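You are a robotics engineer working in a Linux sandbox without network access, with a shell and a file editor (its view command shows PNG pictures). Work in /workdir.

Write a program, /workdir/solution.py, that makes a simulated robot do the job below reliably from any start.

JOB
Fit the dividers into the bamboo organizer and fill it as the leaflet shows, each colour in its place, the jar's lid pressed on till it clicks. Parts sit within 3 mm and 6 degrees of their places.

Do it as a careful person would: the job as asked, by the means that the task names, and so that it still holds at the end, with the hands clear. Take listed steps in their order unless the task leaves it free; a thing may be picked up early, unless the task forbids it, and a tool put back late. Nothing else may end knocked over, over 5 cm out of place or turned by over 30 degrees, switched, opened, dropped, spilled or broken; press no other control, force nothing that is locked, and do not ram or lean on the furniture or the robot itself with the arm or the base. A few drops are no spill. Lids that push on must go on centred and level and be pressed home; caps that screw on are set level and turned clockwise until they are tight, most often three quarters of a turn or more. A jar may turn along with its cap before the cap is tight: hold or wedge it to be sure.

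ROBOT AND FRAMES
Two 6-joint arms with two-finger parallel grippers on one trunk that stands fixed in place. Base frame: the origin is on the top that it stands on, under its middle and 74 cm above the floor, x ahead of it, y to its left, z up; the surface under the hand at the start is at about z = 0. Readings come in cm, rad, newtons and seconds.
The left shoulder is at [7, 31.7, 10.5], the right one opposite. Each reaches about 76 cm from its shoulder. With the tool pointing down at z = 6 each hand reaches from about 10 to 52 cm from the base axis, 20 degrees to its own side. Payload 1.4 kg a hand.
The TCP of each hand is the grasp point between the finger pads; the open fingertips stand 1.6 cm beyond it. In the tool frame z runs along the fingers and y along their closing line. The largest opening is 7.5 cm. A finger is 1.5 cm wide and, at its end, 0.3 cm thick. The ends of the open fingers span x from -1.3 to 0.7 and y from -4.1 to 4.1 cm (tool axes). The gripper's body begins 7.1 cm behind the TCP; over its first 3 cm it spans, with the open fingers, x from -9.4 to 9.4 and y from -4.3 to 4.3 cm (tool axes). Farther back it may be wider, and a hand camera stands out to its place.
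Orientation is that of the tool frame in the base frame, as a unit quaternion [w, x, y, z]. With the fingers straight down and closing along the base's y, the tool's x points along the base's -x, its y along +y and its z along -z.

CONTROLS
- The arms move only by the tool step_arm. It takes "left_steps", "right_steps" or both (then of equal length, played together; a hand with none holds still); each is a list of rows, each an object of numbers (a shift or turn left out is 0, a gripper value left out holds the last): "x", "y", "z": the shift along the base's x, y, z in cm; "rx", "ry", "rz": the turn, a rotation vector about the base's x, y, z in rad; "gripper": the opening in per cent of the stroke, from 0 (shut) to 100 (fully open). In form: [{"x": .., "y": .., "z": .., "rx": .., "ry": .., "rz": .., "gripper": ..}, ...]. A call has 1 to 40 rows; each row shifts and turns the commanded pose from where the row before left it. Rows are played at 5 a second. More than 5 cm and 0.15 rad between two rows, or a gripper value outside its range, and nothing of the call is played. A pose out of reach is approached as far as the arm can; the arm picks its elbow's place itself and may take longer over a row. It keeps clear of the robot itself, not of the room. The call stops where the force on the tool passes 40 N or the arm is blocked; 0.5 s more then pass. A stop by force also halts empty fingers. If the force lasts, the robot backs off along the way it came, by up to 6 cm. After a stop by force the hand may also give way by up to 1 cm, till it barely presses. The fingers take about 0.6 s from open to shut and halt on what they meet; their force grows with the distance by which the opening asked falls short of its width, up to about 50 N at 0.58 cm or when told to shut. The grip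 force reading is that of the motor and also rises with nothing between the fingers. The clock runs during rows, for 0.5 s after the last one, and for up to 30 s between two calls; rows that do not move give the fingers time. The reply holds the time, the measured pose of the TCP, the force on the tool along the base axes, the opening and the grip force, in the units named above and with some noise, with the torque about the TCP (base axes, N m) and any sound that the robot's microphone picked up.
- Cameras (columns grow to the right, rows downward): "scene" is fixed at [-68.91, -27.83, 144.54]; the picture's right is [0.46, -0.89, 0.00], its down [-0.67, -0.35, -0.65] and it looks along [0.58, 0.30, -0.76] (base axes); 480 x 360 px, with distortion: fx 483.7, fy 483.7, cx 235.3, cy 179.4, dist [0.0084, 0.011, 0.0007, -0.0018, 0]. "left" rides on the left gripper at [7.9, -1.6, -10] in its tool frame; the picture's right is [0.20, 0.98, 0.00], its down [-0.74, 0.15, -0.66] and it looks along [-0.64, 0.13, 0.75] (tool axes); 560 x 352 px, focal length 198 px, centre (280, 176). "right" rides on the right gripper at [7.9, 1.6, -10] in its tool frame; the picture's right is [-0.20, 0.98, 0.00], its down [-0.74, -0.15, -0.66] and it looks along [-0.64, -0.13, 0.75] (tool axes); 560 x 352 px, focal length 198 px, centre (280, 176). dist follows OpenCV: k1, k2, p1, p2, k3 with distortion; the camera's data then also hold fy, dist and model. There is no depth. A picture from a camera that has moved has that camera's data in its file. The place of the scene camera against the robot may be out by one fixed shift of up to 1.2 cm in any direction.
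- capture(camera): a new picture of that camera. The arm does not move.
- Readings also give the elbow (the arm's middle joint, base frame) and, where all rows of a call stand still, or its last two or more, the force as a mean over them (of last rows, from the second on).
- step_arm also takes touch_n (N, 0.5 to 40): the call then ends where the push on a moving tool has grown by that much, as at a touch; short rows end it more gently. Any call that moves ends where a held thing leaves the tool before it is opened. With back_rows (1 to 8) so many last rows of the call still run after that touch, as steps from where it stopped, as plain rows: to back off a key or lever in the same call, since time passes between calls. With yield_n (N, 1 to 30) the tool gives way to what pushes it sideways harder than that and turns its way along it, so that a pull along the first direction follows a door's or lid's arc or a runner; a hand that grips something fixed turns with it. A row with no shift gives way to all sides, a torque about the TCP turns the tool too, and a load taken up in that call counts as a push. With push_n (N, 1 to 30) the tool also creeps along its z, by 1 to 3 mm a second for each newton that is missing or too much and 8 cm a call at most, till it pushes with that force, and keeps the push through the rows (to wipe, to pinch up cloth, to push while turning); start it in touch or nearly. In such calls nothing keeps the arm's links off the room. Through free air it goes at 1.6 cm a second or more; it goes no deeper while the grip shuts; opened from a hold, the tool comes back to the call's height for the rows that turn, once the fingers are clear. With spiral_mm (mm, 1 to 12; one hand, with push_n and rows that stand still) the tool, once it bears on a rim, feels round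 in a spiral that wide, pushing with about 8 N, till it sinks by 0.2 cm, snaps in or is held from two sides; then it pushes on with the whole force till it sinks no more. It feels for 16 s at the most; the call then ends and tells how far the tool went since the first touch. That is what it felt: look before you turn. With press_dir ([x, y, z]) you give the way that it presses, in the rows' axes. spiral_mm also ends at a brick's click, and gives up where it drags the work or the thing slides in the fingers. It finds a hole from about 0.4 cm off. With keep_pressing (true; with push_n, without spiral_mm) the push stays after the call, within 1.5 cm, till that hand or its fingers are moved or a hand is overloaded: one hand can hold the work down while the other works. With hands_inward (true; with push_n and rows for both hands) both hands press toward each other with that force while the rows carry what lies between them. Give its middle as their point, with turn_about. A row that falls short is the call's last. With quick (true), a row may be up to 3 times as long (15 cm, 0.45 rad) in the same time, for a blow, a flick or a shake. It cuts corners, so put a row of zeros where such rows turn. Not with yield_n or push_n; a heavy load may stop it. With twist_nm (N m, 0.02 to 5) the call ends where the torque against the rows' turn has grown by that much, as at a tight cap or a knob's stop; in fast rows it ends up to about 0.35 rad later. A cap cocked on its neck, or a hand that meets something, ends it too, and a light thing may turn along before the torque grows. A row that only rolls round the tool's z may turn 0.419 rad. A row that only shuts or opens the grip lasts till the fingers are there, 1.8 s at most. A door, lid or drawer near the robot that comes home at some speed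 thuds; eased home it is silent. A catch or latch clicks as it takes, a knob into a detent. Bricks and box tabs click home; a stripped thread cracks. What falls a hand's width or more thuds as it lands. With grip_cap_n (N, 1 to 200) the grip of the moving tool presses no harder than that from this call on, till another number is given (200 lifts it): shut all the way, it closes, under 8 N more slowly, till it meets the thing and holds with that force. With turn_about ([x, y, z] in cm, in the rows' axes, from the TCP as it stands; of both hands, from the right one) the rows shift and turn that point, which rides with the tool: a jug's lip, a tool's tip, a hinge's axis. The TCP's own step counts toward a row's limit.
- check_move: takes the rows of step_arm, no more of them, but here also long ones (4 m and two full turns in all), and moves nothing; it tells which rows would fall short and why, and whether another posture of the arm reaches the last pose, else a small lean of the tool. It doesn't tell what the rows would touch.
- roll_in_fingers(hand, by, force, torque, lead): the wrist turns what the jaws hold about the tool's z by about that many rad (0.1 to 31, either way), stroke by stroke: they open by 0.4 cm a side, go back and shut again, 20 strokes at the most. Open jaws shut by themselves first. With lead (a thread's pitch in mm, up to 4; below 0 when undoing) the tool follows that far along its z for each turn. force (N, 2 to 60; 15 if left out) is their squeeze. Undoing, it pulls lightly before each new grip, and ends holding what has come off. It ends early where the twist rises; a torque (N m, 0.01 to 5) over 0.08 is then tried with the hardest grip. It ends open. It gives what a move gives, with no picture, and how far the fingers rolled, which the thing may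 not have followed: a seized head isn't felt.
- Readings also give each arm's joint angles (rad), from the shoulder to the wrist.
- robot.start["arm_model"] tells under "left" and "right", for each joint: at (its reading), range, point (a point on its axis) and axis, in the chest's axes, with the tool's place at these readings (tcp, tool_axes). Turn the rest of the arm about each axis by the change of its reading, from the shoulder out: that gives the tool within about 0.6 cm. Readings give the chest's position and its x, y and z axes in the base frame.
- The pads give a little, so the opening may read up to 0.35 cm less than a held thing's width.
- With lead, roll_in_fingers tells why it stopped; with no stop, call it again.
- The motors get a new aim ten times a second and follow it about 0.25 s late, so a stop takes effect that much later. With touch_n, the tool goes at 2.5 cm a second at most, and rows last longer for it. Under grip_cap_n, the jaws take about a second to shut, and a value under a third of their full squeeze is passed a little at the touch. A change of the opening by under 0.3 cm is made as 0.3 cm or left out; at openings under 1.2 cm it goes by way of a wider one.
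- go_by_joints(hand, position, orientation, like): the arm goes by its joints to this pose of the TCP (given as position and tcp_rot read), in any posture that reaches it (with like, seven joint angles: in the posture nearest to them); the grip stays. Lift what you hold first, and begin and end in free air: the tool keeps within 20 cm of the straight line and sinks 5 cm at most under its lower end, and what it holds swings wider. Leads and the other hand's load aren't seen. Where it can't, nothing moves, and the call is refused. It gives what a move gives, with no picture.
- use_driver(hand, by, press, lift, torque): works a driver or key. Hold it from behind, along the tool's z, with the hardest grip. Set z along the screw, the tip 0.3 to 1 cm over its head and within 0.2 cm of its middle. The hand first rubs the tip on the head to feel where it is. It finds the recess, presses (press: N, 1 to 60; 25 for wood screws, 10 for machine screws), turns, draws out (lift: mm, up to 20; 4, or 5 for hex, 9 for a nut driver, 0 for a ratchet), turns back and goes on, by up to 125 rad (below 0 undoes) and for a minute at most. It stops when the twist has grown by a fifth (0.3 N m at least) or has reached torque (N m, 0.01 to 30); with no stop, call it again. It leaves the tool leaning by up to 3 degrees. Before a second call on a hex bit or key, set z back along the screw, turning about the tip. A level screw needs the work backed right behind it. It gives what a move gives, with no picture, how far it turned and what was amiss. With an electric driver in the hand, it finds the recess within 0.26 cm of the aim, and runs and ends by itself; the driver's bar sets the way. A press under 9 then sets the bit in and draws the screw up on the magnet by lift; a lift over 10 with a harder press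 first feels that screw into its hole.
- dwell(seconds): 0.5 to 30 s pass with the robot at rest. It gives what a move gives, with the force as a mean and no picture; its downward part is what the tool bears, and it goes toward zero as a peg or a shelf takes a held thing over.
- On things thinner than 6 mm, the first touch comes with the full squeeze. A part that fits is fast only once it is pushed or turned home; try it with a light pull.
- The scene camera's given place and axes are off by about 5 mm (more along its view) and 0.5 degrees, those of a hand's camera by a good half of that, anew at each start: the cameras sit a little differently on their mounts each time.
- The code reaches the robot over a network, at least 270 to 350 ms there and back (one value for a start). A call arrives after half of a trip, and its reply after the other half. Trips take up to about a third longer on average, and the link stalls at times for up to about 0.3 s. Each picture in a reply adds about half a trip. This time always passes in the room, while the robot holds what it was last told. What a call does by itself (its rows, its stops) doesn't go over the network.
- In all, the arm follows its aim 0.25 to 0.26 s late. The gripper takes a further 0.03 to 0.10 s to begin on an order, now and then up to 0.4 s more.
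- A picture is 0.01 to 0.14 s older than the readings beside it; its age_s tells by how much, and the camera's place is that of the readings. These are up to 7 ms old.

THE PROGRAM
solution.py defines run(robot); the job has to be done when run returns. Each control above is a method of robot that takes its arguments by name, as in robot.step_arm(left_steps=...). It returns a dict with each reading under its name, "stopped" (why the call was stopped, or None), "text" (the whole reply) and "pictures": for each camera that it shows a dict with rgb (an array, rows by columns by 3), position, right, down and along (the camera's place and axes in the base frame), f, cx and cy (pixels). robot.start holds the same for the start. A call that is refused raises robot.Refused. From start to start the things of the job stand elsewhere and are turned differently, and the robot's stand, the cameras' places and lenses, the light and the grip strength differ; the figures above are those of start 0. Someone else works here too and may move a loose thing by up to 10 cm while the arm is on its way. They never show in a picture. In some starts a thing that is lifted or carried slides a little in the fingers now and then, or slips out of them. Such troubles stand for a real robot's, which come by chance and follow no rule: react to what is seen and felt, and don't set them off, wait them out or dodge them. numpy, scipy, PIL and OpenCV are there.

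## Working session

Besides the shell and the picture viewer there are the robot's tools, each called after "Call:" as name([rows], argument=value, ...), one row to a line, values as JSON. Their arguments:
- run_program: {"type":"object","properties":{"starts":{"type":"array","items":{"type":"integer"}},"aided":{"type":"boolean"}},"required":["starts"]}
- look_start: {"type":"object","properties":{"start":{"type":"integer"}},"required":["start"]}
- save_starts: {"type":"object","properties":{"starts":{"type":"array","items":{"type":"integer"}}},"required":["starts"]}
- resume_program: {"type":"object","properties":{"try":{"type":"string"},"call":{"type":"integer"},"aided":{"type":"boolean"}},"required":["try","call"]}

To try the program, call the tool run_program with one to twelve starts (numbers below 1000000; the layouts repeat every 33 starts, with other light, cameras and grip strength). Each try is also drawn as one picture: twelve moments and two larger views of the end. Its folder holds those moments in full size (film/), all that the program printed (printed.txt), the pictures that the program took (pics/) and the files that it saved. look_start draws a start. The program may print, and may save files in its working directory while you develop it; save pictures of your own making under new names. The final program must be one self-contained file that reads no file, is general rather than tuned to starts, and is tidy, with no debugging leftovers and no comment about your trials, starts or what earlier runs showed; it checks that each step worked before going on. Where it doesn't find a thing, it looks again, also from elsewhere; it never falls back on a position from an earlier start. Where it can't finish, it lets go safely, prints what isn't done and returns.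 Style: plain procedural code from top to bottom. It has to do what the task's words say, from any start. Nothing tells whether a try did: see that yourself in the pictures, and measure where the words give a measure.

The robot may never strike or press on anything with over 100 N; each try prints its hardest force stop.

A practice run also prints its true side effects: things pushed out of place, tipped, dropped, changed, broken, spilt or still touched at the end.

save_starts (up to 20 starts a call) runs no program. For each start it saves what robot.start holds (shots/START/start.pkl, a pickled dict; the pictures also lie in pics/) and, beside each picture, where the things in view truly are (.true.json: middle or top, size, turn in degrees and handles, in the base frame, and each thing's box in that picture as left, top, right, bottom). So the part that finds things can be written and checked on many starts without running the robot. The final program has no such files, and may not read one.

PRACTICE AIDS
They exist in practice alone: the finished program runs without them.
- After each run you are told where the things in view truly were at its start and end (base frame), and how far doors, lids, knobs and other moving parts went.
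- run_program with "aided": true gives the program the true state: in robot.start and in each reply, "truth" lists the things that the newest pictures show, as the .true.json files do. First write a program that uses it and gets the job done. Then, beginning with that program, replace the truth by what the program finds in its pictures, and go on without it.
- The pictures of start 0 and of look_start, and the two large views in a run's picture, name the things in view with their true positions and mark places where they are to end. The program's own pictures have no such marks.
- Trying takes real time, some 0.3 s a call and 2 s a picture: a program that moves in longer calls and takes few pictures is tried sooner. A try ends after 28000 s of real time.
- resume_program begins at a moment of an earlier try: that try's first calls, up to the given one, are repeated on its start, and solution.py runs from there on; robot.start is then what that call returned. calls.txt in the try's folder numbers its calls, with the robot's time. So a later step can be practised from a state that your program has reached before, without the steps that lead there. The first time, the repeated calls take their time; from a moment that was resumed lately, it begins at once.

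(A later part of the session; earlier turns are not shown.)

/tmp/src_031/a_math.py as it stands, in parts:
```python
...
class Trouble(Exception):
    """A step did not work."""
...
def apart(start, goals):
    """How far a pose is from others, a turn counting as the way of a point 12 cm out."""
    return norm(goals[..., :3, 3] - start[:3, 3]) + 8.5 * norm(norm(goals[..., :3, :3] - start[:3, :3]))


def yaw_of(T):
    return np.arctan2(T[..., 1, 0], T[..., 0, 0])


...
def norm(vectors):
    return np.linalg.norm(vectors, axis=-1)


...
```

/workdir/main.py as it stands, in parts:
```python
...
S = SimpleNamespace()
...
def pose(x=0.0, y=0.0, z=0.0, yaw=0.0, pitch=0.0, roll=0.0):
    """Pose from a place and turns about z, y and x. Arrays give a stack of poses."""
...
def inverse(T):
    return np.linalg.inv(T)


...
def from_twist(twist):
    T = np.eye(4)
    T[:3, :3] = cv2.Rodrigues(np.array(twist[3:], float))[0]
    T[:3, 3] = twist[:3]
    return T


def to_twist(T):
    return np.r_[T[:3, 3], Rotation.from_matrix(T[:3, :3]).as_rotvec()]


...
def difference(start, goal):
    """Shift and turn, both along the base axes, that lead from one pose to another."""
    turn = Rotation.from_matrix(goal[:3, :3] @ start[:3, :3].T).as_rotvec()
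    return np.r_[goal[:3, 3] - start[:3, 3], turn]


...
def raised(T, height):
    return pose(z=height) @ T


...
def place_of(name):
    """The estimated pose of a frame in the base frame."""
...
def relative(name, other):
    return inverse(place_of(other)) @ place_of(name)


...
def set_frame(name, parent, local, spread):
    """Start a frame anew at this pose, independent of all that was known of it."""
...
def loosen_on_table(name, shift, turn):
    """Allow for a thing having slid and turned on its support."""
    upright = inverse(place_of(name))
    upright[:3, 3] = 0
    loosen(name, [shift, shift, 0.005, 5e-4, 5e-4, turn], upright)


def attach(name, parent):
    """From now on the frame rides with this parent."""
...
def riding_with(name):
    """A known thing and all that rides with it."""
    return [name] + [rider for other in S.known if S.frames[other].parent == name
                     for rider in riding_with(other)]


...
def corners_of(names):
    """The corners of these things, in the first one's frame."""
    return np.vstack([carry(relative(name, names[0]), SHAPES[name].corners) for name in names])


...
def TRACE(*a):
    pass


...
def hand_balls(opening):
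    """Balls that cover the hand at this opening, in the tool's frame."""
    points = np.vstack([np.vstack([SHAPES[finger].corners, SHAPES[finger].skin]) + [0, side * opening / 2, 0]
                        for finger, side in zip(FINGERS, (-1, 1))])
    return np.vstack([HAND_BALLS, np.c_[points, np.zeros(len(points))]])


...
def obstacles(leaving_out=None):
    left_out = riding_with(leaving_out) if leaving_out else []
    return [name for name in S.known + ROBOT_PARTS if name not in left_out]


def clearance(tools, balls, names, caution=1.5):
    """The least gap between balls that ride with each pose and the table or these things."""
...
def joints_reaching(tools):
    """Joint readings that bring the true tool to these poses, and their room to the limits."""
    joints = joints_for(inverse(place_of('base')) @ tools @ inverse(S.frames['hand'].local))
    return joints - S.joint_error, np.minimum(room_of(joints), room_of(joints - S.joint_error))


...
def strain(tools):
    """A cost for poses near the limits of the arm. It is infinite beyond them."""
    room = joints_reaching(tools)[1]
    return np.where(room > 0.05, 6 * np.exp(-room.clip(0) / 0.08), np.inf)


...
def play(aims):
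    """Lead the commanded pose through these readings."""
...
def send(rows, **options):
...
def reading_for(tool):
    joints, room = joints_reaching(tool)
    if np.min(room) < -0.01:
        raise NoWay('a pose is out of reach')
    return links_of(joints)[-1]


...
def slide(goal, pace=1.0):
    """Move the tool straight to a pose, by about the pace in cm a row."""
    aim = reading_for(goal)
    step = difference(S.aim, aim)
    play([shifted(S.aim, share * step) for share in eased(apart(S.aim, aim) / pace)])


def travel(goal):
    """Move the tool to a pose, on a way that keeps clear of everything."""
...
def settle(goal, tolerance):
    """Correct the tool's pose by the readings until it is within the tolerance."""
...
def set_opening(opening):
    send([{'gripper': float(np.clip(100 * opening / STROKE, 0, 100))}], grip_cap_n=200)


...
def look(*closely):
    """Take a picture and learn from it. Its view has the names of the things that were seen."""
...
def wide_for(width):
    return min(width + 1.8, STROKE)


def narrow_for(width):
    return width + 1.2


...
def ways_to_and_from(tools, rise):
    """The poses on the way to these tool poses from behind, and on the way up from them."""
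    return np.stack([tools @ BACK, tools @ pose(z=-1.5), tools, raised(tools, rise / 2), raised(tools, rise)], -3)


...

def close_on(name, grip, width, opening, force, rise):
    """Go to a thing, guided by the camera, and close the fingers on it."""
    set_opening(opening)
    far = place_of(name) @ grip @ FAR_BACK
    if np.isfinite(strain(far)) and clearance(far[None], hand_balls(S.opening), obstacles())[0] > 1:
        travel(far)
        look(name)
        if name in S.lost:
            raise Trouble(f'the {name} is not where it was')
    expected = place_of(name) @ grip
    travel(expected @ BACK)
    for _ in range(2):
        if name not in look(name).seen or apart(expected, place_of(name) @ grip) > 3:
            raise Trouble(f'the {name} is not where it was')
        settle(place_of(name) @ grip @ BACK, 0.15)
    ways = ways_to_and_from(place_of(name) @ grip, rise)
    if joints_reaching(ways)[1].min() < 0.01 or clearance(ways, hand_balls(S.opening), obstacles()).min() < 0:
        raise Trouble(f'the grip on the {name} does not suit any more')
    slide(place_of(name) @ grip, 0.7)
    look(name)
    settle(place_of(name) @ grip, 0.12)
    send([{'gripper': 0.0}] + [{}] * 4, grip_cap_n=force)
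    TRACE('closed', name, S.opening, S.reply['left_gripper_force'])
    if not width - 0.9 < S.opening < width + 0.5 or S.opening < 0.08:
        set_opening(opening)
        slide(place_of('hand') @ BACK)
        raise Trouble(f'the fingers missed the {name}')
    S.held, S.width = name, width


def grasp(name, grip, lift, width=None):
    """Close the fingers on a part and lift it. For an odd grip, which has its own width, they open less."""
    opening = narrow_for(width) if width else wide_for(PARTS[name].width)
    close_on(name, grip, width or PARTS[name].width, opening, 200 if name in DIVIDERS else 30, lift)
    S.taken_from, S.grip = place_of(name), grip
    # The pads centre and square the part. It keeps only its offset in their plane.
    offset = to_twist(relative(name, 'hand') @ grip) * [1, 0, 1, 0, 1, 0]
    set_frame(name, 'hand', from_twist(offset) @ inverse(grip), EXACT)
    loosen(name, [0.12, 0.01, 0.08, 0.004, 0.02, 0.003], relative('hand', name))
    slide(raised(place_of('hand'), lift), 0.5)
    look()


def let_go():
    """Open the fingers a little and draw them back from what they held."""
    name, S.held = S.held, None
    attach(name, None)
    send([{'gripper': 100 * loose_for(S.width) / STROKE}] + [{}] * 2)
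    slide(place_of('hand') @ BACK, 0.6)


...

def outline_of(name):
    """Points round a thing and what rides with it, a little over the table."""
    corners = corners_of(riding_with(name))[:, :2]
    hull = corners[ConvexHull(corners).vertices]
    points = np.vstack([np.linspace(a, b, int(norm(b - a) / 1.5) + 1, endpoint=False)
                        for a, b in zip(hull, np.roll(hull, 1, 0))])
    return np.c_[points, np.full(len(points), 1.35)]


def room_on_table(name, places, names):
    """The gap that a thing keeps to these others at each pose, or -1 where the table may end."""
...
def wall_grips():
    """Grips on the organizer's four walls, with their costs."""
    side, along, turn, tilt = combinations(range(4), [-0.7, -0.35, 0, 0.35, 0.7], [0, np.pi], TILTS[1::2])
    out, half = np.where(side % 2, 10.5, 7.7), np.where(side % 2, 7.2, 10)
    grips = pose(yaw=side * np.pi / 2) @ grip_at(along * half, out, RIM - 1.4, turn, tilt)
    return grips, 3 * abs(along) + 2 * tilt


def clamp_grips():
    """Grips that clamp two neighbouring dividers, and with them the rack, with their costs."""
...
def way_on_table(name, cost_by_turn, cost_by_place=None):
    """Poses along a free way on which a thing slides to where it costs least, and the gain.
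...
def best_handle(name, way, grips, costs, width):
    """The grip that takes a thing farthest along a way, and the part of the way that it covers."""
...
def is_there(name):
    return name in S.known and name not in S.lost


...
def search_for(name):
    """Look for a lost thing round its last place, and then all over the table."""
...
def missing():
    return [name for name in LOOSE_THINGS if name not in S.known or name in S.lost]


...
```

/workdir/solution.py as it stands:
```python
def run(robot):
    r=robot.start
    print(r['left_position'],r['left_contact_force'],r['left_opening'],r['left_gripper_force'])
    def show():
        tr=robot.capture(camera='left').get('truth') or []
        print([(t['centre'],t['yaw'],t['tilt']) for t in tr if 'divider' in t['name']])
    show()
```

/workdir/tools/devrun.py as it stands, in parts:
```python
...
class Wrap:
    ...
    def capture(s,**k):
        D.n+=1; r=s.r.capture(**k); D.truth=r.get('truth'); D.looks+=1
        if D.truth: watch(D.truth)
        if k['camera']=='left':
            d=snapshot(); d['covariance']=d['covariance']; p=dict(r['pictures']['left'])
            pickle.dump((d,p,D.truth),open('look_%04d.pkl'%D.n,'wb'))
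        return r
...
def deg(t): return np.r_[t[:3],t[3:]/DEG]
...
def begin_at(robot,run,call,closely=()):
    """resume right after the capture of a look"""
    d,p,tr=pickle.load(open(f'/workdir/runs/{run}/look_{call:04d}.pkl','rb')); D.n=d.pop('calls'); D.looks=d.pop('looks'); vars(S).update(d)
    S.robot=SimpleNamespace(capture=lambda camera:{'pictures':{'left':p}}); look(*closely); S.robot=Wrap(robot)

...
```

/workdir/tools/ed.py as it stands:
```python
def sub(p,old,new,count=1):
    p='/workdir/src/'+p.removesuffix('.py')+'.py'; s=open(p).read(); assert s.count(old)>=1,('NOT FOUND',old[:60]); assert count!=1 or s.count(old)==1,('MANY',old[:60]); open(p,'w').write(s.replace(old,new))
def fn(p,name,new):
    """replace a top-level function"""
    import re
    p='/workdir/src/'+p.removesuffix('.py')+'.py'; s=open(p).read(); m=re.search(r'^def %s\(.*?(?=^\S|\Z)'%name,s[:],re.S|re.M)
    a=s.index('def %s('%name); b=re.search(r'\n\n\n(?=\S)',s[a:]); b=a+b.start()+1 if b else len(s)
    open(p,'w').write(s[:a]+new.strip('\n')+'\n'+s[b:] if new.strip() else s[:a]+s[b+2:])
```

```bash
cd /workdir; ls runs/032_start55 | grep -v look_ | head -30; grep -n -E 'way|handle|closed' runs/032_start55/log.txt | head -20; grep -h -E 'closed rack' runs/03[0-2]*/log.txt runs/02[5-9]*/log.txt
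```

```text
calls.txt
film
film.png
log.txt
pics
printed.txt
snap_arranged.pkl
snap_end.pkl
snap_survey.pkl
solution.py
5:  36 way organizer 356.8214743557972 r51 az-27 h18 -> r43 az-4 h-39
6:  36 handle organizer [33.   33.    0.83] [10.5  0.1  3.9] tilt 0
8:  51 closed organizer 0.99 34.2
10:  55 way organizer 0.0 r43 az-4 h-39 -> r43 az-4 h-39
11:  55 way rack 443.9661827022501 r73 az-15 h29 -> r56 az-27 h0
12:  55 handle rack [21.   29.   12.61] [ 7.76 -1.7   4.19] tilt 56
18:  73 closed rack 3.2 8.4
20:  77 way rack 61.70102015295672 r61 az-23 h8 -> r55 az-32 h3
21:  77 handle rack [15.   15.    3.35] [0.56 1.7  4.17] tilt 44
22:  95 closed rack 3.17 7.5
24:  99 way rack 0.0 r56 az-31 h3 -> r56 az-31 h3
39: 138 closed pink lipstick 1.89 26.1
  71 closed rack 3.24 6.7
  72 closed rack 3.03 10.0
  63 closed rack 3.25 10.0
  72 closed rack 3.21 8.7
  91 closed rack 3.27 7.1
  67 closed rack 3.22 7.9
 144 closed rack 3.37 5.4
 163 closed rack 3.26 8.4
  71 closed rack 3.18 9.6
  90 closed rack 3.21 11.9
  86 closed rack 3.21 5.3
 105 closed rack 3.02 10.4
  66 closed rack 3.18 7.3
  85 closed rack 3.29 10.2
  69 closed rack 3.2 7.9
  90 closed rack 3.13 5.8
  65 closed rack 3.41 5.8
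  81 closed rack 3.25 7.8
  69 closed rack 3.21 9.6
  87 closed rack 3.27 9.0
  86 closed rack 3.39 4.9
  69 closed rack 3.18 8.6
  89 closed rack 3.18 9.8
  68 closed rack 3.39 6.6
  73 closed rack 3.2 8.4
  95 closed rack 3.17 7.5
  79 closed rack 3.32 9.4
  68 closed rack 3.1 6.7
  63 closed rack 3.23 10.0
  78 closed rack 3.36 9.1
  80 closed rack 3.16 9.7
  73 closed rack 3.27 10.1
  67 closed rack 3.13 7.0
  70 closed rack 3.19 8.6
```

```bash
cd /workdir; export OMP_NUM_THREADS=1 OPENBLAS_NUM_THREADS=1; cat > tools/x_clamp.py <<'EOF'
import sys; sys.path.insert(0,'/workdir/tools')
from devrun import *
MODE='old'
def show(robot,tag):
    tr=robot.capture(camera='left').get('truth') or []
    r=[t for t in tr if 'rack' in t['name']]
    print(tag,'op',S.opening,'F',S.reply['left_gripper_force'],S.reply['left_contact_force'],[(t['centre'],t['yaw'],t['tilt']) for t in r],[(t['centre'][2],t['tilt']) for t in tr if 'divider' in t['name']],flush=True)
def run(robot):
    begin_at(robot,'032_start55',77)
    grips,costs=clamp_grips()
    way,gain=way_on_table('rack',cost_of_emptying); grip,way=best_handle('rack',way,grips,costs,3.7)
    begin_at(robot,'032_start55',92,('rack',))
    name='rack'
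    settle(place_of(name) @ grip, 0.12)
    show(robot,'before')
    send([{'gripper': 0.0}] + [{}] * 4, grip_cap_n=8)
    show(robot,'closed')
    S.held,S.width='rack',3.7
    attach(name, 'hand')
    held, first = relative('hand', name), to_twist(inverse(way[0]) @ place_of(name))
    fading = np.linspace(1, 0, len(way))
    aims=[reading_for(raised(place @ from_twist(share * first) @ held, 0.15)) for place, share in zip(way, fading)] + [reading_for(way[-1] @ held)]
    for k in range(0,len(aims),3):
        play(aims[k:k+3]); show(robot,'seg%d z%.2f'%(k,place_of('hand')[2,3]))
    for k in range(3):
        send([{}]*10); show(robot,'wait')
    let_go(); show(robot,'let go')
EOF
cp tools/x_clamp.py solution.py
```

```text
(no output)
```

Call:
resume_program(try="runs/032_start55", call=92, aided=true)

```text
start 55: the program ran to its end; ended at 202 s after 27 calls; force stops 0; side effects: none; picture: runs/034_start55/film.png
truly, at the start (base frame, cm): bamboo organizer middle [51.3, 7.0, 2.3], turned 171.0 degrees; long divider middle [78.4, 3.9, 2.5], turned -166.0 degrees; long divider middle [77.6, 7.2, 2.5], turned -166.0 degrees; cross divider middle [76.8, 10.5, 2.5], turned -166.0 degrees; cross divider middle [76.0, 13.8, 2.5], turned -166.0 degrees; short divider middle [75.2, 17.1, 2.5], turned -166.0 degrees; red nail polish middle [38.0, 22.7, 4.0], turned -173.0 degrees; teal nail polish middle [29.6, 19.4, 4.0], turned -163.0 degrees; yellow nail polish middle [19.4, 19.1, 4.0], turned -156.0 degrees; blue nail polish middle [12.3, 17.1, 4.0], turned 169.0 degrees; lipstick stand middle [31.0, -2.4, 2.7], turned -160.0 degrees; pink lipstick middle [47.2, -7.8, 3.6], turned -144.0 degrees; orange lipstick middle [27.9,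 12.9, 3.6], turned -167.0 degrees; purple lipstick middle [19.0, 10.4, 3.6], turned -145.0 degrees; cotton swab jar middle [14.5, 3.3, 3.5], turned 177.0 degrees; jar lid middle [17.1, -14.4, 0.7], turned 178.0 degrees
truly, at the end (base frame, cm): bamboo organizer middle [50.8, 24.1, 2.3], turned 124.0 degrees; long divider middle [49.9, -5.5, 2.5], turned 152.0 degrees; long divider middle [52.2, -1.1, 2.4], turned 152.0 degrees; cross divider middle [53.1, 0.7, 2.5], turned 152.0 degrees; cross divider middle [54.6, 3.3, 2.5], turned 152.0 degrees; short divider middle [56.4, 6.5, 2.5], turned 151.0 degrees; yellow nail polish middle [19.4, 19.1, 4.0], turned -156.0 degrees; blue nail polish middle [12.3, 17.1, 4.0], turned 169.0 degrees; lipstick stand middle [31.0, -2.4, 2.7], turned -160.0 degrees; pink lipstick middle [47.2, -7.8, 3.6], turned -144.0 degrees; orange lipstick middle [27.9, 12.9, 3.6], turned -167.0 degrees; purple lipstick middle [19.0, 10.4, 3.6], turned -145.0 degrees; cotton swab jar middle [14.5, 3.3, 3.5], turned 177.0 degrees; jar lid middle [17.1, -14.4, 0.7], turned 178.0 degrees; divider rack middle [53.1, 0.5, 0.9], turned 152.0 degrees; leaflet middle [48.3, -27.8, 13.3], turned -160.0 degrees
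before op 5.45 F 0.0 [2.7, -1.2, -0.4] [] [(2.5, 0), (2.5, 0), (2.5, 9), (2.5, 10), (2.5, 0)]
closed op 3.15 F 5.9 [-2.1, 0.7, 1.7] [] [(2.5, 0), (2.6, 14), (2.6, 11), (2.5, 10), (2.5, 0)]
seg0 z4.27 op 3.13 F 5.2 [2.3, 0.3, 2.0] [] [(2.5, 0), (2.7, 14), (2.6, 11), (2.5, 10), (2.5, 0)]
seg3 z4.57 op 2.27 F 7.4 [-1.4, 1.9, 2.0] [] [(2.5, 0), (3.0, 41), (2.7, 11), (2.5, 10), (2.5, 0)]
seg6 z4.68 op 2.21 F 5.7 [1.7, -0.5, 2.2] [] [(2.5, 0), (3.0, 42), (2.7, 9), (2.5, 10), (2.5, 0)]
seg9 z4.71 op 2.2 F 4.8 [2.9, -0.5, 1.8] [] [(2.5, 0), (3.0, 42), (2.8, 9), (2.5, 10), (2.5, 0)]
seg12 z4.85 op 2.07 F 7.9 [2.7, -2.0, 1.7] [] [(2.5, 0), (3.1, 43), (2.9, 4), (2.5, 10), (2.5, 0)]
seg15 z4.79 op 2.05 F 8.2 [1.5, -0.1, 3.6] [] [(2.5, 0), (3.1, 43), (2.9, 4), (2.5, 10), (2.5, 0)]
wait op 2.05 F 7.6 [1.5, 0.9, 2.2] [] [(2.5, 0), (3.1, 44), (2.9, 4), (2.5, 10), (2.5, 0)]
wait op 2.05 F 7.9 [2.2, 0.5, 2.8] [] [(2.5, 0), (3.1, 44), (2.9, 4), (2.5, 10), (2.5, 0)]
wait op 2.05 F 7.6 [1.0, 0.2, 2.8] [] [(2.5, 0), (3.1, 44), (2.9, 3), (2.5, 10), (2.5, 0)]
let go op 4.46 F 0.0 [0.3, 0.4, -1.2] [] [(2.5, 0), (2.4, 69), (2.5, 10), (2.5, 10), (2.5, 0)]
```

```bash
cd /workdir; export OMP_NUM_THREADS=1 OPENBLAS_NUM_THREADS=1; cat src/c_filter.py; cat > /tmp/q.py <<'EOF'
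import sys; sys.path.insert(0,'/workdir/tools')
from devrun import *
import os; os.chdir('/tmp')
for c in (77,87,92,99):
    try: begin_at(SimpleNamespace(start=None,Refused=None),'032_start55',c,('rack',))
    except FileNotFoundError: continue
    print(c,'rack',deg(to_twist(place_of('rack'))),'hand',place_of('hand')[:3,3],'lag',difference(S.aim,S.reading)[:3],'org',deg(to_twist(place_of('organizer'))),'base',deg(to_twist(place_of('base'))))
EOF
python3 /tmp/q.py
```

```text
# ---------------------------------------------------------------- estimates

EXACT = np.zeros(6)
HAND_SPREAD = np.repeat([0.13, 0.3 * DEG], 3)
JOINT_ERROR_SPREAD = np.array([0.7, 0.9, 1.0, 4.0, 1.5, 2.0]) * DEG


def start_estimates(start):
    """Set up the joints' errors and a frame for each part of the arm and each shape."""
    names = ['base', 'hand', 'camera', *SHAPES]
    S.frames = {name: SimpleNamespace(parent=None, local=np.eye(4), at=slice(6 * k + 6, 6 * k + 12))
                for k, name in enumerate(names)}
    S.joint_error = np.zeros(6)
    S.covariance = np.diag(np.r_[JOINT_ERROR_SPREAD ** 2, np.zeros(6 * len(names))])
    S.known, S.lost, S.fallen, S.held = [], set(), set(), None
    S.tried, S.random, S.taken_from, S.snapped = [], np.random.default_rng(0), np.eye(4), False
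    S.mount = inverse(read_pose(start)) @ camera_pose(start['pictures']['left'])
    set_frame('base', None, np.eye(4), [2.0] * 3 + [0.8 * DEG] * 3)
    set_frame('hand', 'arm', np.eye(4), HAND_SPREAD)
    set_frame('camera', 'hand', S.mount, [0.25] * 3 + [0.35 * DEG] * 3)
    for finger in FINGERS:
        set_frame(finger, 'hand', np.eye(4), EXACT)
    set_frame('arm base', None, pose(*ARM_BASE), EXACT)
    set_frame('right hand', None, pose(*start['right_position']), EXACT)
    for divider, y in SLOTS.items():
        set_frame(divider, 'rack', pose(0, y, SLOT_FLOOR), [0.1, 0.04, 0.01, 0.01, 0.001, 0.003])
    # In the middle of the work space the fingertips are read right to some millimetres.
    S.reading = tool_pose(40, 24, 8, 0, 0)
    note_reading(S.reading)
    hold_to('hand', None, S.reading, [0.6] * 3 + [1.0] * 3)
    note_reply(start)
    S.aim = S.reading


def read_pose(reply):
    T = pose(*reply['left_position'])
    T[:3, :3] = Rotation.from_quat(np.roll(reply['left_tcp_rot'], -1)).as_matrix()
    return T


def camera_pose(picture):
    T = pose(*picture['position'])
    axes = np.array([picture['right'], picture['down'], picture['along']]).T
    T[:3, :3] = Rotation.from_matrix(axes).as_matrix()
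    return T


def note_reply(reply):
    S.reply = reply
    S.opening = reply['left_opening']
    for finger, side in zip(FINGERS, (-1, 1)):
        S.frames[finger].local = pose(y=side * S.opening / 2)
    note_reading(read_pose(reply))


def note_reading(reading):
    """Take in a new pose reading. The farther the hand went, the less its error is known."""
    kept = np.exp(-apart(S.reading, reading) / 30)
    hand = S.frames['hand']
    hand.local = from_twist(kept * to_twist(hand.local))
    S.covariance[hand.at] *= kept
    S.covariance[:, hand.at] *= kept
    loosen('hand', np.sqrt(1 - kept ** 2) * HAND_SPREAD)
    S.reading, S.joints = reading, joints_for(reading)
    work_out_arm()


def work_out_arm():
    S.arm = links_of(S.joints + S.joint_error)[-1]
    S.screws = joint_screws(S.joints + S.joint_error)


def place_of(name):
    """The estimated pose of a frame in the base frame."""
    if name is None:
        return np.eye(4)
    if name == 'arm':
        return S.frames['base'].local @ S.arm
    return place_of(S.frames[name].parent) @ S.frames[name].local


def relative(name, other):
    return inverse(place_of(other)) @ place_of(name)


def sensitivity(name, other=None):
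    """How the pose of a frame against another, in its own axes, depends on the state."""
    rows = np.zeros((6, len(S.covariance)))
    for link, sign in ((name, 1), (other, -1)):
        while link is not None:
            if link == 'arm':
                rows[:, :6] += sign * adjoint(place_of('base')) @ S.screws
                link = 'base'
            rows[:, S.frames[link].at] += sign * adjoint(place_of(link))
            link = S.frames[link].parent
    return adjoint(inverse(place_of(name))) @ rows


def uncertainty(name, other=None):
    rows = sensitivity(name, other)
    return rows @ S.covariance @ rows.T


def set_frame(name, parent, local, spread):
    """Start a frame anew at this pose, independent of all that was known of it."""
    frame = S.frames[name]
    frame.parent, frame.local = parent, np.array(local)
    S.covariance[frame.at] = 0
    S.covariance[:, frame.at] = 0
    loosen(name, spread)


def loosen(name, spread, axes=np.eye(4)):
    """Allow for a frame having moved by this much, along axes that are given in it."""
    at, change = S.frames[name].at, adjoint(axes) * spread
    S.covariance[at, at] += change @ change.T


def loosen_on_table(name, shift, turn):
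    """Allow for a thing having slid and turned on its support."""
    upright = inverse(place_of(name))
    upright[:3, 3] = 0
    loosen(name, [shift, shift, 0.005, 5e-4, 5e-4, turn], upright)


def attach(name, parent):
    """From now on the frame rides with this parent."""
    frame = S.frames[name]
    change = np.eye(len(S.covariance))
    change[frame.at] = sensitivity(name, parent)
    frame.local, frame.parent = relative(name, parent), parent
    S.covariance = change @ S.covariance @ change.T


def update(name, other, information, twist):
    """Take in that a frame lies off by this twist against another."""
    rows = sensitivity(name, other)
    spread = S.covariance @ rows.T
    gain = spread @ np.linalg.solve(np.eye(6) + information @ rows @ spread, information)
    S.covariance = S.covariance - gain @ spread.T
    S.covariance = (S.covariance + S.covariance.T) / 2
    change = gain @ twist
    S.joint_error = S.joint_error + change[:6]
    work_out_arm()
    for frame in S.frames.values():
        frame.local = frame.local @ from_twist(change[frame.at])


def hold_to(name, other, target, spread):
    """Take in that a frame lies at this pose against another, within the spread."""
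    update(name, other, np.diag(1 / np.square(spread)), to_twist(inverse(relative(name, other)) @ target))


def riding_with(name):
    """A known thing and all that rides with it."""
    return [name] + [rider for other in S.known if S.frames[other].parent == name
                     for rider in riding_with(other)]
77 rack [ 61.99   5.67   0.     0.     0.01 164.96] hand [51.91 10.23  5.95] lag [-0.19 -0.02 -0.13] org [ 50.75  24.19  -0.     0.04  -0.05 124.8 ] base [-1.03 -0.25 -0.13  0.2  -0.53  0.13]
87 rack [ 61.86   5.8   -0.     0.     0.04 165.33] hand [58.38  4.94  6.52] lag [-0.09  0.08 -0.02] org [ 50.48  24.37   0.01  -0.03  -0.05 124.87] base [-1.07 -0.27  0.06  0.2  -0.52  0.11]
92 rack [ 61.86   5.79  -0.    -0.01   0.05 165.32] hand [60.67  4.28  4.33] lag [-0.23 -0.03  0.11] org [ 50.48  24.37   0.01  -0.03  -0.06 124.86] base [-1.07 -0.27  0.06  0.21 -0.52  0.12]
99 rack [ 53.45   1.07   0.     0.     0.   151.56] hand [49.67  1.07  6.55] lag [ 0.06 -0.23 -0.08] org [ 50.53  24.42   0.01  -0.03  -0.06 124.76] base [-1.05 -0.27  0.07  0.21 -0.53  0.12]
```

```bash
cd /workdir; python3 - <<'EOF'
s=open('tools/x_clamp.py').read()
s=s.replace("MODE='old'","LIFT,FIXED,CAP=-0.25,None,8")
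s=s.replace("@ held, 0.15))","@ held, LIFT))").replace("grip_cap_n=8)\n","grip_cap_n=CAP)\n    if FIXED is not None: show(robot,'shut'); send([{'gripper':100*(S.opening-FIXED)/STROKE},{}])\n")
s=s.replace("for k in range(3):","for k in range(1):")
open('tools/x_clamp.py','w').write(s)
EOF
cp tools/x_clamp.py solution.py
```

```text
(no output)
```

Call:
resume_program(try="runs/032_start55", call=92, aided=true)

```text
start 55: the program crashed; ended at 186 s after 16 calls; force stops 0; side effects: divider long2 is still touched; divider cross1 is still touched; divider long2 does not stay where it was left; divider cross1 does not stay where it was left; picture: runs/035_start55/film.png
truly, at the start (base frame, cm): bamboo organizer middle [51.3, 7.0, 2.3], turned 171.0 degrees; long divider middle [78.4, 3.9, 2.5], turned -166.0 degrees; long divider middle [77.6, 7.2, 2.5], turned -166.0 degrees; cross divider middle [76.8, 10.5, 2.5], turned -166.0 degrees; cross divider middle [76.0, 13.8, 2.5], turned -166.0 degrees; short divider middle [75.2, 17.1, 2.5], turned -166.0 degrees; red nail polish middle [38.0, 22.7, 4.0], turned -173.0 degrees; teal nail polish middle [29.6, 19.4, 4.0], turned -163.0 degrees; yellow nail polish middle [19.4, 19.1, 4.0], turned -156.0 degrees; blue nail polish middle [12.3, 17.1, 4.0], turned 169.0 degrees; lipstick stand middle [31.0, -2.4, 2.7], turned -160.0 degrees; pink lipstick middle [47.2, -7.8, 3.6], turned -144.0 degrees; orange lipstick middle [27.9, 12.9, 3.6], turned -167.0 degrees; purple lipstick middle [19.0, 10.4, 3.6], turned -145.0 degrees; cotton swab jar middle [14.5, 3.3, 3.5], turned 177.0 degrees; jar lid middle [17.1, -14.4, 0.7], turned 178.0 degrees
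truly, at the end (base frame, cm): bamboo organizer middle [50.8, 24.1, 2.3], turned 124.0 degrees; long divider middle [51.4, -6.3, 2.5], turned 155.0 degrees; long divider middle [53.4, -1.9, 2.8], turned 155.0 degrees; cross divider middle [54.1, -0.1, 2.8], turned 155.0 degrees; cross divider middle [55.6, 2.8, 2.5], turned 155.0 degrees; short divider middle [57.1, 6.1, 2.5], turned 155.0 degrees; red nail polish middle [38.0, 22.7, 4.0], turned -173.0 degrees; yellow nail polish middle [19.4, 19.1, 4.0], turned -156.0 degrees; blue nail polish middle [12.3, 17.1, 4.0], turned 169.0 degrees; lipstick stand middle [31.0, -2.4, 2.7], turned -160.0 degrees; pink lipstick middle [47.2, -7.8, 3.6], turned -144.0 degrees; orange lipstick middle [27.9, 12.9, 3.6], turned -167.0 degrees; purple lipstick middle [19.0, 10.4, 3.6], turned -145.0 degrees; cotton swab jar middle [14.5, 3.3, 3.5], turned 177.0 degrees; jar lid middle [17.1, -14.4, 0.7], turned 178.0 degrees; divider rack middle [54.2, -0.1, 0.9], turned 155.0 degrees
before op 5.45 F 0.0 [-0.6, 0.7, -0.3] [] [(2.5, 0), (2.5, 0), (2.5, 9), (2.5, 10), (2.5, 0)]
closed op 2.45 F 6.2 [-1.8, 1.7, -1.0] [] [(2.5, 0), (2.9, 42), (2.6, 10), (2.5, 9), (2.5, 0)]
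seg0 z4.63 op 2.14 F 5.6 [0.1, 2.4, 2.5] [] [(2.5, 0), (2.9, 46), (2.6, 5), (2.5, 10), (2.5, 0)]
seg3 z4.68 op 2.14 F 5.8 [3.4, 0.5, 2.0] [] [(2.5, 0), (2.9, 46), (2.6, 5), (2.5, 10), (2.5, 0)]
seg6 z4.85 op 1.87 F 9.5 [1.2, -0.5, 3.6] [] [(2.5, 0), (3.0, 45), (2.8, 6), (2.5, 10), (2.5, 0)]
seg9 z4.97 op 1.76 F 3.6 [-0.5, 0.6, 1.3] [] [(2.5, 0), (2.9, 45), (2.9, 7), (2.5, 10), (2.5, 0)]
Traceback (most recent call last):
  File "solution.py", line 25, in run
    play(aims[k:k+3]); show(robot,'seg%d z%.2f'%(k,place_of('hand')[2,3]))
    ~~~~^^^^^^^^^^^^^
  File "/workdir/main.py", line 1240, in play
    send(rows[first:first + 40])
    ~~~~^^^^^^^^^^^^^^^^^^^^^^^^
  File "/workdir/main.py", line 1249, in send
    raise Trouble(f'the {S.held} slipped out')
main.Trouble: the rack slipped out
```

```bash
cd /workdir; cat > tools/x_clamp.py <<'EOF'
import sys; sys.path.insert(0,'/workdir/tools')
from devrun import *
def show(robot,tag):
    tr=robot.capture(camera='left').get('truth') or []
    d=[t for t in tr if 'divider' in t['name'] and 'rack' not in t['name']]
    print(tag,'op',S.opening,'F',S.reply['left_gripper_force'],'Fz',S.reply['left_contact_force'][2],'dz %.2f'%difference(S.aim,S.reading)[2],'x',d[0]['centre'][0],d[1]['centre'][0],[(t['centre'][2],t['tilt']) for t in d[1:3]],flush=True)
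def run(robot):
    begin_at(robot,'032_start55',92,('rack',))
    T=place_of('hand'); ax=place_of('rack')[:3,0]
    for op in (3.4,3.3,3.2,3.1,3.0,2.9):
        settle(T,0.12)
        send([{'gripper': 100*op/7.5}] + [{}] * 4, grip_cap_n=8)
        show(robot,'closed %.1f'%op)
        slide(pose(*3*ax)@T,0.6); show(robot,' out')
        slide(T,0.6); show(robot,' back')
        set_opening(5.4)
EOF
cp tools/x_clamp.py solution.py
```

```text
(no output)
```

Call:
resume_program(try="runs/032_start55", call=92, aided=true)

```text
start 55: the program ran to its end; ended at 231 s after 49 calls; force stops 0; side effects: none; picture: runs/036_start55/film.png
truly, at the start (base frame, cm): bamboo organizer middle [51.3, 7.0, 2.3], turned 171.0 degrees; long divider middle [78.4, 3.9, 2.5], turned -166.0 degrees; long divider middle [77.6, 7.2, 2.5], turned -166.0 degrees; cross divider middle [76.8, 10.5, 2.5], turned -166.0 degrees; cross divider middle [76.0, 13.8, 2.5], turned -166.0 degrees; short divider middle [75.2, 17.1, 2.5], turned -166.0 degrees; red nail polish middle [38.0, 22.7, 4.0], turned -173.0 degrees; teal nail polish middle [29.6, 19.4, 4.0], turned -163.0 degrees; yellow nail polish middle [19.4, 19.1, 4.0], turned -156.0 degrees; blue nail polish middle [12.3, 17.1, 4.0], turned 169.0 degrees; lipstick stand middle [31.0, -2.4, 2.7], turned -160.0 degrees; pink lipstick middle [47.2, -7.8, 3.6], turned -144.0 degrees; orange lipstick middle [27.9, 12.9, 3.6], turned -167.0 degrees; purple lipstick middle [19.0, 10.4, 3.6], turned -145.0 degrees; cotton swab jar middle [14.5, 3.3, 3.5], turned 177.0 degrees; jar lid middle [17.1, -14.4, 0.7], turned 178.0 degrees
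truly, at the end (base frame, cm): bamboo organizer middle [50.7, 24.2, 2.3], turned 124.0 degrees; long divider middle [59.6, -1.6, 2.5], turned 164.0 degrees; long divider middle [59.8, 1.8, 2.5], turned 164.0 degrees; cross divider middle [61.4, 4.8, 2.5], turned 164.0 degrees; cross divider middle [62.3, 8.3, 2.5], turned 164.0 degrees; short divider middle [63.3, 11.5, 2.5], turned 164.0 degrees; red nail polish middle [38.0, 22.7, 4.0], turned -173.0 degrees; teal nail polish middle [29.6, 19.4, 4.0], turned -163.0 degrees; yellow nail polish middle [19.4, 19.1, 4.0], turned -156.0 degrees; blue nail polish middle [12.3, 17.1, 4.0], turned 169.0 degrees; lipstick stand middle [31.0, -2.4, 2.7], turned -160.0 degrees; pink lipstick middle [47.2, -7.8, 3.6], turned -144.0 degrees; orange lipstick middle [27.9, 12.9, 3.6], turned -167.0 degrees; purple lipstick middle [19.0, 10.4, 3.6], turned -145.0 degrees; cotton swab jar middle [14.5, 3.3, 3.5], turned 177.0 degrees; jar lid middle [17.1, -14.4, 0.7], turned 178.0 degrees
closed 3.4 op 3.56 F 0.1 Fz -0.3 dz -0.25 x 59.9 60.8 [(2.5, 2), (2.5, 9)]
 out op 3.56 F 0.1 Fz 0.8 dz -0.26 x 59.8 60.4 [(2.5, 10), (2.5, 9)]
 back op 3.56 F 0.1 Fz 0.9 dz 0.20 x 59.9 60.5 [(2.5, 10), (2.5, 10)]
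closed 3.3 op 3.46 F 0.1 Fz -0.5 dz 0.05 x 59.9 60.5 [(2.5, 10), (2.5, 10)]
 out op 3.46 F 0.1 Fz 0.1 dz -0.17 x 59.8 60.1 [(2.5, 10), (2.5, 10)]
 back op 3.46 F 0.1 Fz 0.2 dz 0.20 x 60.0 60.2 [(2.5, 10), (2.5, 10)]
closed 3.2 op 3.2 F 1.6 Fz 0.8 dz 0.06 x 60.0 60.2 [(2.5, 10), (2.5, 10)]
 out op 3.19 F 1.9 Fz -0.1 dz 0.09 x 57.5 57.8 [(2.5, 10), (2.5, 10)]
 back op 3.19 F 1.6 Fz 1.2 dz 0.16 x 60.0 60.2 [(2.5, 10), (2.5, 10)]
closed 3.1 op 3.08 F 4.8 Fz 1.6 dz -0.01 x 60.1 60.3 [(2.5, 12), (2.5, 10)]
 out op 3.04 F 3.4 Fz 1.7 dz 0.20 x 57.6 57.8 [(2.6, 12), (2.5, 10)]
 back op 3.04 F 3.0 Fz 0.3 dz 0.22 x 59.9 60.1 [(2.6, 13), (2.5, 10)]
closed 3.0 op 3.15 F 8.2 Fz 1.2 dz 0.00 x 59.9 60.2 [(2.6, 13), (2.5, 11)]
 out op 3.1 F 5.1 Fz 2.8 dz 0.05 x 57.6 57.8 [(2.7, 15), (2.6, 11)]
 back op 3.02 F 2.0 Fz 1.1 dz 0.15 x 59.8 60.1 [(2.9, 17), (2.6, 11)]
closed 2.9 op 3.1 F 7.7 Fz 2.2 dz 0.14 x 59.8 60.1 [(2.5, 13), (2.5, 10)]
 out op 3.04 F 4.8 Fz 1.3 dz 0.14 x 57.3 57.6 [(2.7, 14), (2.5, 11)]
 back op 3.01 F 3.0 Fz 0.5 dz 0.17 x 59.6 60.0 [(2.8, 16), (2.6, 11)]
```

```bash
cd /workdir; grep -H -E 'dropped|STOP|inhand' runs/02[0-7]*/log.txt runs/03[0-2]*/log.txt | cut -c1-170 | awk -F: '{c[$1]++; if(c[$1]<=4) print}' | head -70
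```

```text
runs/021_start41/log.txt: 150 TRUE inhand first long divider [0.72 0.71 0.02] tilt 12 (11) op 0.32
runs/021_start51/log.txt: 215 TRUE inhand short divider [ 0.1  0.3 -0.4] tilt 5 (-4) op 0.32
runs/021_start51/log.txt: 218 TRUE inhand short divider [ 0.13  0.39 -0.39] tilt 5 (-4) op 0.32
runs/021_start52/log.txt: 181 TRUE inhand first cross divider [-1.14  0.   -0.42] tilt 3 (2) op 0.33
runs/021_start52/log.txt: 256 TRUE inhand second cross divider [-0.35 -0.61  0.42] tilt 1 (0) op 0.35
runs/021_start53/log.txt: 107 TRUE inhand first long divider [-0.27  0.22 -0.1 ] tilt 14 (12) op 0.32
runs/021_start53/log.txt: 134 TRUE inhand first long divider [-0.41  0.13 -0.17] tilt 15 (13) op 0.32
runs/021_start61/log.txt: 110 TRUE inhand second long divider [ 0.16  0.23 -0.71] tilt 1 (1) op 0.32
runs/021_start61/log.txt: 143 TRUE inhand second long divider [ 0.61 -0.   -0.31] tilt 12 (10) op 0.32
runs/022_start52/log.txt: 263 TRIAL (0, 0, 0) org [46.7, 2.8, 2.3] 107.0 tilt 5 inhand [-0.63  3.9   0.19]
runs/022_start52/log.txt: 284 TRIAL (0, 0, 0) org [46.7, 2.8, 2.3] 107.0 tilt 4 inhand [-0.59  3.84  0.2 ]
runs/022_start52/log.txt: 298 TRIAL (0, 0, 0) org [46.5, 2.7, 2.3] 107.0 tilt 4 inhand [-0.58  3.86  0.16]
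runs/022_start52/log.txt: 311 TRIAL (0.2, 0, 0) org [46.5, 2.7, 2.3] 107.0 tilt 5 inhand [-0.58  3.86  0.17]
runs/023_start52/log.txt: 263 TRIAL (0, 0, 0) org [46.7, 2.8, 2.3] 107.0 tilt 5 inhand [-0.63  3.9   0.19]
runs/023_start52/log.txt: 279 TRIAL (0, 0, 0) org [46.6, 2.8, 2.3] 107.0 tilt 4 inhand [-0.61  3.93  0.13]
runs/023_start52/log.txt: 292 TRIAL (0, 0, 0) org [46.6, 2.8, 2.3] 107.0 tilt 4 inhand [-0.6   3.91  0.02]
runs/023_start52/log.txt: 308 TRIAL (0.2, 0, 0) org [46.6, 2.8, 2.3] 107.0 tilt 4 inhand [-0.6   3.93  0.06]
runs/024_start52/log.txt: 280 TRUE inhand second cross divider [-1.33 -0.1   0.01] tilt 1 (-5) op 0.33
runs/024_start52/log.txt: 284 TRUE inhand second cross divider [-1.5  -0.21  0.13] tilt 8 (6) op 0.33
runs/024_start52/log.txt: 286 TRUE inhand second cross divider [-1.42 -0.22  0.13] tilt 7 (5) op 0.33
runs/025_start52/log.txt: 274 TRIAL (0, 0, 0) [-0.23  0.02  5.22  0.07  5.31  0.04] c [0.11 0.34 5.4 ] yaw 0 tilt 5 ft [ 5.3 10.4] org [46.7, 2.8] 107 inhand -0.1
runs/025_start52/log.txt: 287 TRUE inhand second cross divider [-1.13 -0.11 -0.54] tilt 7 (2) op 0.33
runs/025_start52/log.txt: 290 TRIAL (0, 0, 0) [-0.16  0.02  5.15 -0.2   5.27 -0.18] c [0.25 0.09 5.1 ] yaw 0 tilt 4 ft [ 5.1 10.1] org [46.7, 2.8] 107 inhand -0.2
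runs/025_start52/log.txt: 305 TRIAL (0, -0.15, 0) [-0.2  -0.2   5.11 -0.06  5.27 -0.06] c [ 0.09 -0.07  5.  ] yaw 0 tilt 4 ft [ 5. 10.] org [46.6, 2.8] 107 inhand -0.3
runs/027_start34/log.txt: 580 TRUE inhand pink lipstick [ 0.58 -0.18 -0.5 ] tilt 1 (-17) op 1.89
runs/027_start34/log.txt: 583 TRUE inhand pink lipstick [ 0.39 -0.11 -0.7 ] tilt 8 (8) op 1.89
runs/027_start34/log.txt: 585 TRUE inhand pink lipstick [ 0.44 -0.01 -0.61] tilt 8 (7) op 1.89
runs/027_start34/log.txt: 588 TRUE inhand pink lipstick [ 0.43  0.   -0.43] tilt 9 (-11) op 1.89
runs/027_start45/log.txt: 370 TRUE inhand short divider [-0.27 -0.61 -0.08] tilt 4 (-4) op 0.32
runs/027_start45/log.txt: 373 TRUE inhand short divider [-0.29 -0.67 -0.11] tilt 4 (-4) op 0.32
runs/027_start45/log.txt: 384 TRUE inhand short divider [-0.25 -0.62 -0.02] tilt 3 (-5) op 0.32
runs/027_start45/log.txt: 388 TRUE inhand short divider [-0.27 -0.6  -0.07] tilt 4 (-4) op 0.32
runs/027_start56/log.txt:  92 TRUE inhand first long divider [-0.02 -0.26  0.15] tilt 5 (4) op 0.31
runs/027_start56/log.txt: 124 TRUE inhand first long divider [-0.32 -0.23  0.38] tilt 1 (-0) op 0.31
runs/027_start56/log.txt: 148 TRUE inhand first long divider [-0.64 -0.13  0.2 ] tilt 12 (11) op 0.31
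runs/027_start94/log.txt: 115 TRUE inhand first long divider [ 0.16  0.1  -0.04] tilt 6 (4) op 0.3
runs/030_start38/log.txt: 448 TRUE inhand teal polish [-0.83 -0.53  0.36] tilt 0 (-3) op 1.68
runs/030_start38/log.txt: 454 TRUE inhand teal polish [-0.79 -0.55  0.38] tilt 4 (4) op 1.68
runs/030_start38/log.txt: 459 TRUE inhand teal polish [-0.77 -0.67  0.4 ] tilt 3 (3) op 1.68
runs/030_start42/log.txt:2307 TRUE inhand short divider [-0.49  0.77  0.37] tilt 1 (1) op 0.33
runs/030_start42/log.txt:2320 TRUE inhand short divider [-0.23  0.62  0.37] tilt 1 (1) op 0.33
runs/030_start47/log.txt: 445 TRUE inhand red polish [-0.43  0.47  0.39] tilt 1 (1) op 1.66
runs/030_start63/log.txt: 232 TRUE inhand second cross divider [0.09 0.09 0.08] tilt 7 (6) op 0.31
runs/031_start74/log.txt: 478 TRUE inhand teal polish [-0.38  0.45  0.42] tilt 1 (1) op 1.67
runs/031_start74/log.txt: 482 TRUE inhand teal polish [-0.36  0.65  0.47] tilt 2 (2) op 1.67
runs/031_start75/log.txt: 146 TRUE inhand first long divider [-0.34 -0.88 -0.  ] tilt 5 (4) op 0.3
runs/031_start75/log.txt: 167 TRUE inhand first long divider [-0.14 -1.   -0.04] tilt 7 (6) op 0.3
runs/031_start75/log.txt: 955 TRUE inhand lid [-0.27 -1.18 -0.36] tilt 3 (3) op 5.07
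runs/031_start75/log.txt: 977 TRUE inhand lid [-0.28 -1.22  0.11] tilt 14 (12) op 5.07
runs/031_start80/log.txt: 390 TRUE inhand red polish [0.1  0.69 0.4 ] tilt 3 (3) op 1.66
runs/031_start80/log.txt: 393 TRUE inhand red polish [0.14 0.72 0.35] tilt 3 (3) op 1.66
runs/031_start80/log.txt: 406 TRUE inhand red polish [0.12 0.86 0.48] tilt 3 (3) op 1.66
runs/031_start80/log.txt: 467 TRUE inhand teal polish [ 0.14  0.91 -1.31] tilt 5 (5) op 1.55
runs/031_start82/log.txt: 115 TRUE inhand first long divider [-0.38  0.91 -0.41] tilt 1 (1) op 0.3
runs/032_start68/log.txt: 646 TRUE inhand orange lipstick [-0.04  1.28 -0.13] tilt 9 (9) op 1.88
runs/032_start68/log.txt: 648 TRUE inhand orange lipstick [-0.23  1.15 -0.21] tilt 9 (9) op 1.88
runs/032_start68/log.txt: 651 TRUE inhand orange lipstick [-0.16  1.26 -0.2 ] tilt 9 (9) op 1.88
runs/032_start68/log.txt: 661 TRUE inhand orange lipstick [-0.18  1.19 -0.12] tilt 8 (7) op 1.88
```

```bash
cd /workdir; grep -H -E 'dropped|STOP|slipped' runs/0[12]*/log.txt runs/03[0-2]*/log.txt | grep -v 02[89]_ | cut -c1-170 | head -30
```

```text
runs/011_start3/log.txt:  62 STOP stopped in row 5 (left hand): the force on the tool passed its limit at 44 N (the readings are from after the stop); the commanded pose 
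runs/017_start1/log.txt:  52 STOP stopped in row 6 (left hand): the held thing left the tool; the commanded pose is now the measured one
runs/018_start19/log.txt: 346 STOP stopped in row 1 (left hand): the force on the tool passed its limit at 40 N (the readings are from after the stop); the commanded pose
runs/018_start5/log.txt: 468 STOP stopped in row 4 (left hand): the held thing left the tool; the commanded pose is now the measured one
runs/018_start9/log.txt: 621 STOP stopped in row 13 (left hand): the held thing left the tool; the commanded pose is now the measured one
runs/018_start9/log.txt: 622 dropped jar [25.65 12.61 11.51] None
```

```bash
cd /workdir; export OMP_NUM_THREADS=1 OPENBLAS_NUM_THREADS=1; cp -r src /tmp/src_032; grep -n "close_on\|def apart" -A0 src/*.py; sed -n '/^def apart/,/^$/p' src/a_math.py; cat > /tmp/e1.py <<'EOF'
import sys; sys.path.insert(0,'/workdir/tools')
from ed import *
fn('j_drag','outline_of','''
def outline_of(name):
    """Two rings of points along the outline of a thing and what rides with it, a little over the table."""
    corners = corners_of(riding_with(name))[:, :2]
    hull = corners[ConvexHull(corners).vertices]
    points = np.vstack([np.linspace(a, b, int(norm(b - a) / 1.5) + 1, endpoint=False)
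                        for a, b in zip(hull, np.roll(hull, 1, 0))])
    points = np.vstack([points, 0.8 * points])
    return np.c_[points, np.full(len(points), 1.35)]
''')
fn('h_grips','close_on','''
def reach_for(name, grip, opening, rise):
    """Bring the open fingers round a thing, guided by the camera."""
    set_opening(opening)
    far = place_of(name) @ grip @ FAR_BACK
    if np.isfinite(strain(far)) and clearance(far[None], hand_balls(S.opening), obstacles())[0] > 1:
        travel(far)
        look(name)
        if name in S.lost:
            raise Trouble(f'the {name} is not where it was')
    expected = place_of(name) @ grip
    travel(expected @ BACK)
    for _ in range(2):
        if name not in look(name).seen or apart(expected, place_of(name) @ grip) > 3:
            raise Trouble(f'the {name} is not where it was')
        settle(place_of(name) @ grip @ BACK, 0.15)
    ways = ways_to_and_from(place_of(name) @ grip, rise)
    if joints_reaching(ways)[1].min() < 0.01 or clearance(ways, hand_balls(S.opening), obstacles()).min() < 0:
        raise Trouble(f'the grip on the {name} does not suit any more')
    slide(place_of(name) @ grip, 0.7)
    look(name)
    settle(place_of(name) @ grip, 0.12)


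def close_on(name, width, force, narrowest=0.0):
    """Close the fingers on a thing of this width. If they miss it, draw them back."""
    opening = S.opening
    send([{'gripper': 100 * narrowest / STROKE}] + [{}] * 4, grip_cap_n=force)
    TRACE('closed', name, S.opening, S.reply['left_gripper_force'])
    if not width - 0.9 < S.opening < width + 0.5 or S.opening < 0.08:
        set_opening(opening)
        slide(place_of('hand') @ BACK)
        raise Trouble(f'the fingers missed the {name}')
    S.held, S.width = name, width
''')
sub('h_grips','''    opening = narrow_for(width) if width else wide_for(PARTS[name].width)
    close_on(name, grip, width or PARTS[name].width, opening, 200 if name in DIVIDERS else 30, lift)
''','''    reach_for(name, grip, narrow_for(width) if width else wide_for(PARTS[name].width), lift)
    close_on(name, width or PARTS[name].width, 200 if name in DIVIDERS else 30)
''')
fn('j_drag','drag','''
def lead_along(name, way, lift):
    """Slide the held thing along a way over the table, and let go of it."""
    attach(name, 'hand')
    held, first = relative('hand', name), to_twist(inverse(way[0]) @ place_of(name))
    fading = np.linspace(1, 0, len(way))
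    try:
        play([reading_for(raised(place @ from_twist(share * first) @ held, lift))
              for place, share in zip(way, fading)] + [reading_for(way[-1] @ held)])
    finally:
        place = place_of(name)
        set_frame(name, None, pose(*place[:2, 3], 0, yaw_of(place)), EXACT)
        loosen_on_table(name, 0.7, 0.08)
        let_go()
    look()


def drag(name, *costs_of):
    """Slide the organizer by a wall, or the rack by two dividers, to where it costs least."""
    # Fingers that closed farther on the two dividers would wedge them out of their slots.
    (grips, costs), width, force, narrowest, lift = (
        (wall_grips(), 1.0, 30, 0, 0.15) if name == 'organizer' else (clamp_grips(), 3.7, 5, 2.95, 0))
    for _ in range(8):
        for other in missing():
            with suppress(NotFound):
                search_for(other)
        way, gain = way_on_table(name, *costs_of)
        TRACE('way', name, gain, way)
        if gain < 8:
            return
        grip, way = best_handle(name, way, grips, costs, width)
        planned = {other: place_of(other) for other in LOOSE_THINGS if is_there(other)}
        reach_for(name, grip, wide_for(width), 0.3)
        if apart(way[0], place_of(name)) > 1.5 or any(
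                other in S.lost or norm((place_of(other) - place)[:2, 3]) > 1.2 for other, place in planned.items()):
            TRACE('replan', name, missing(), None)
            slide(place_of('hand') @ BACK, 0.7)
        else:
            close_on(name, width, force, narrowest)
            lead_along(name, way, lift)
''')
EOF
python3 /tmp/e1.py; grep -n "^def apart" -A6 src/a_math.py; grep -n "agrees(" src/*.py
```

```text
src/a_math.py:99:def apart(start, goals):
--
src/h_grips.py:135:def close_on(name, grip, width, opening, force, rise):
--
src/h_grips.py:168:    close_on(name, grip, width or PARTS[name].width, opening, 200 if name in DIVIDERS else 30, lift)
--
src/j_drag.py:192:        close_on(name, grip, width, wide_for(width), force, 0.3)
def apart(start, goals):
    """How far a pose is from others, a turn counting as the way of a point 12 cm out."""
    return norm(goals[..., :3, 3] - start[:3, 3]) + 8.5 * norm(norm(goals[..., :3, :3] - start[:3, :3]))

99:def apart(start, goals):
100-    """How far a pose is from others, a turn counting as the way of a point 12 cm out."""
101-    return norm(goals[..., :3, 3] - start[:3, 3]) + 8.5 * norm(norm(goals[..., :3, :3] - start[:3, :3]))
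102-
103-
104-def yaw_of(T):
105-    return np.arctan2(T[..., 1, 0], T[..., 0, 0])
src/e_seeing.py:190:        if agrees(result, 0.75) and result.quality > bar and (
src/e_seeing.py:238:def agrees(result, share=0.6):
src/e_seeing.py:271:    for swing in np.arange(-48, 49, 8) * DEG if name == S.held and not agrees(result, 0.7) else [0]:
src/e_seeing.py:275:        if agrees(wider, 0.65) and wider.score > bar and (
src/e_seeing.py:287:    if name == S.held or agrees(result, -1) and (result.share < 0.75 or result.surprise > 20):
src/e_seeing.py:294:    if agrees(result):
src/e_seeing.py:308:    if agrees(result, 0.7) and result.surprise < 70:
src/e_seeing.py:326:    if agrees(result, 0.7):
src/k_fallen.py:70:            if agrees(result, -1):
```

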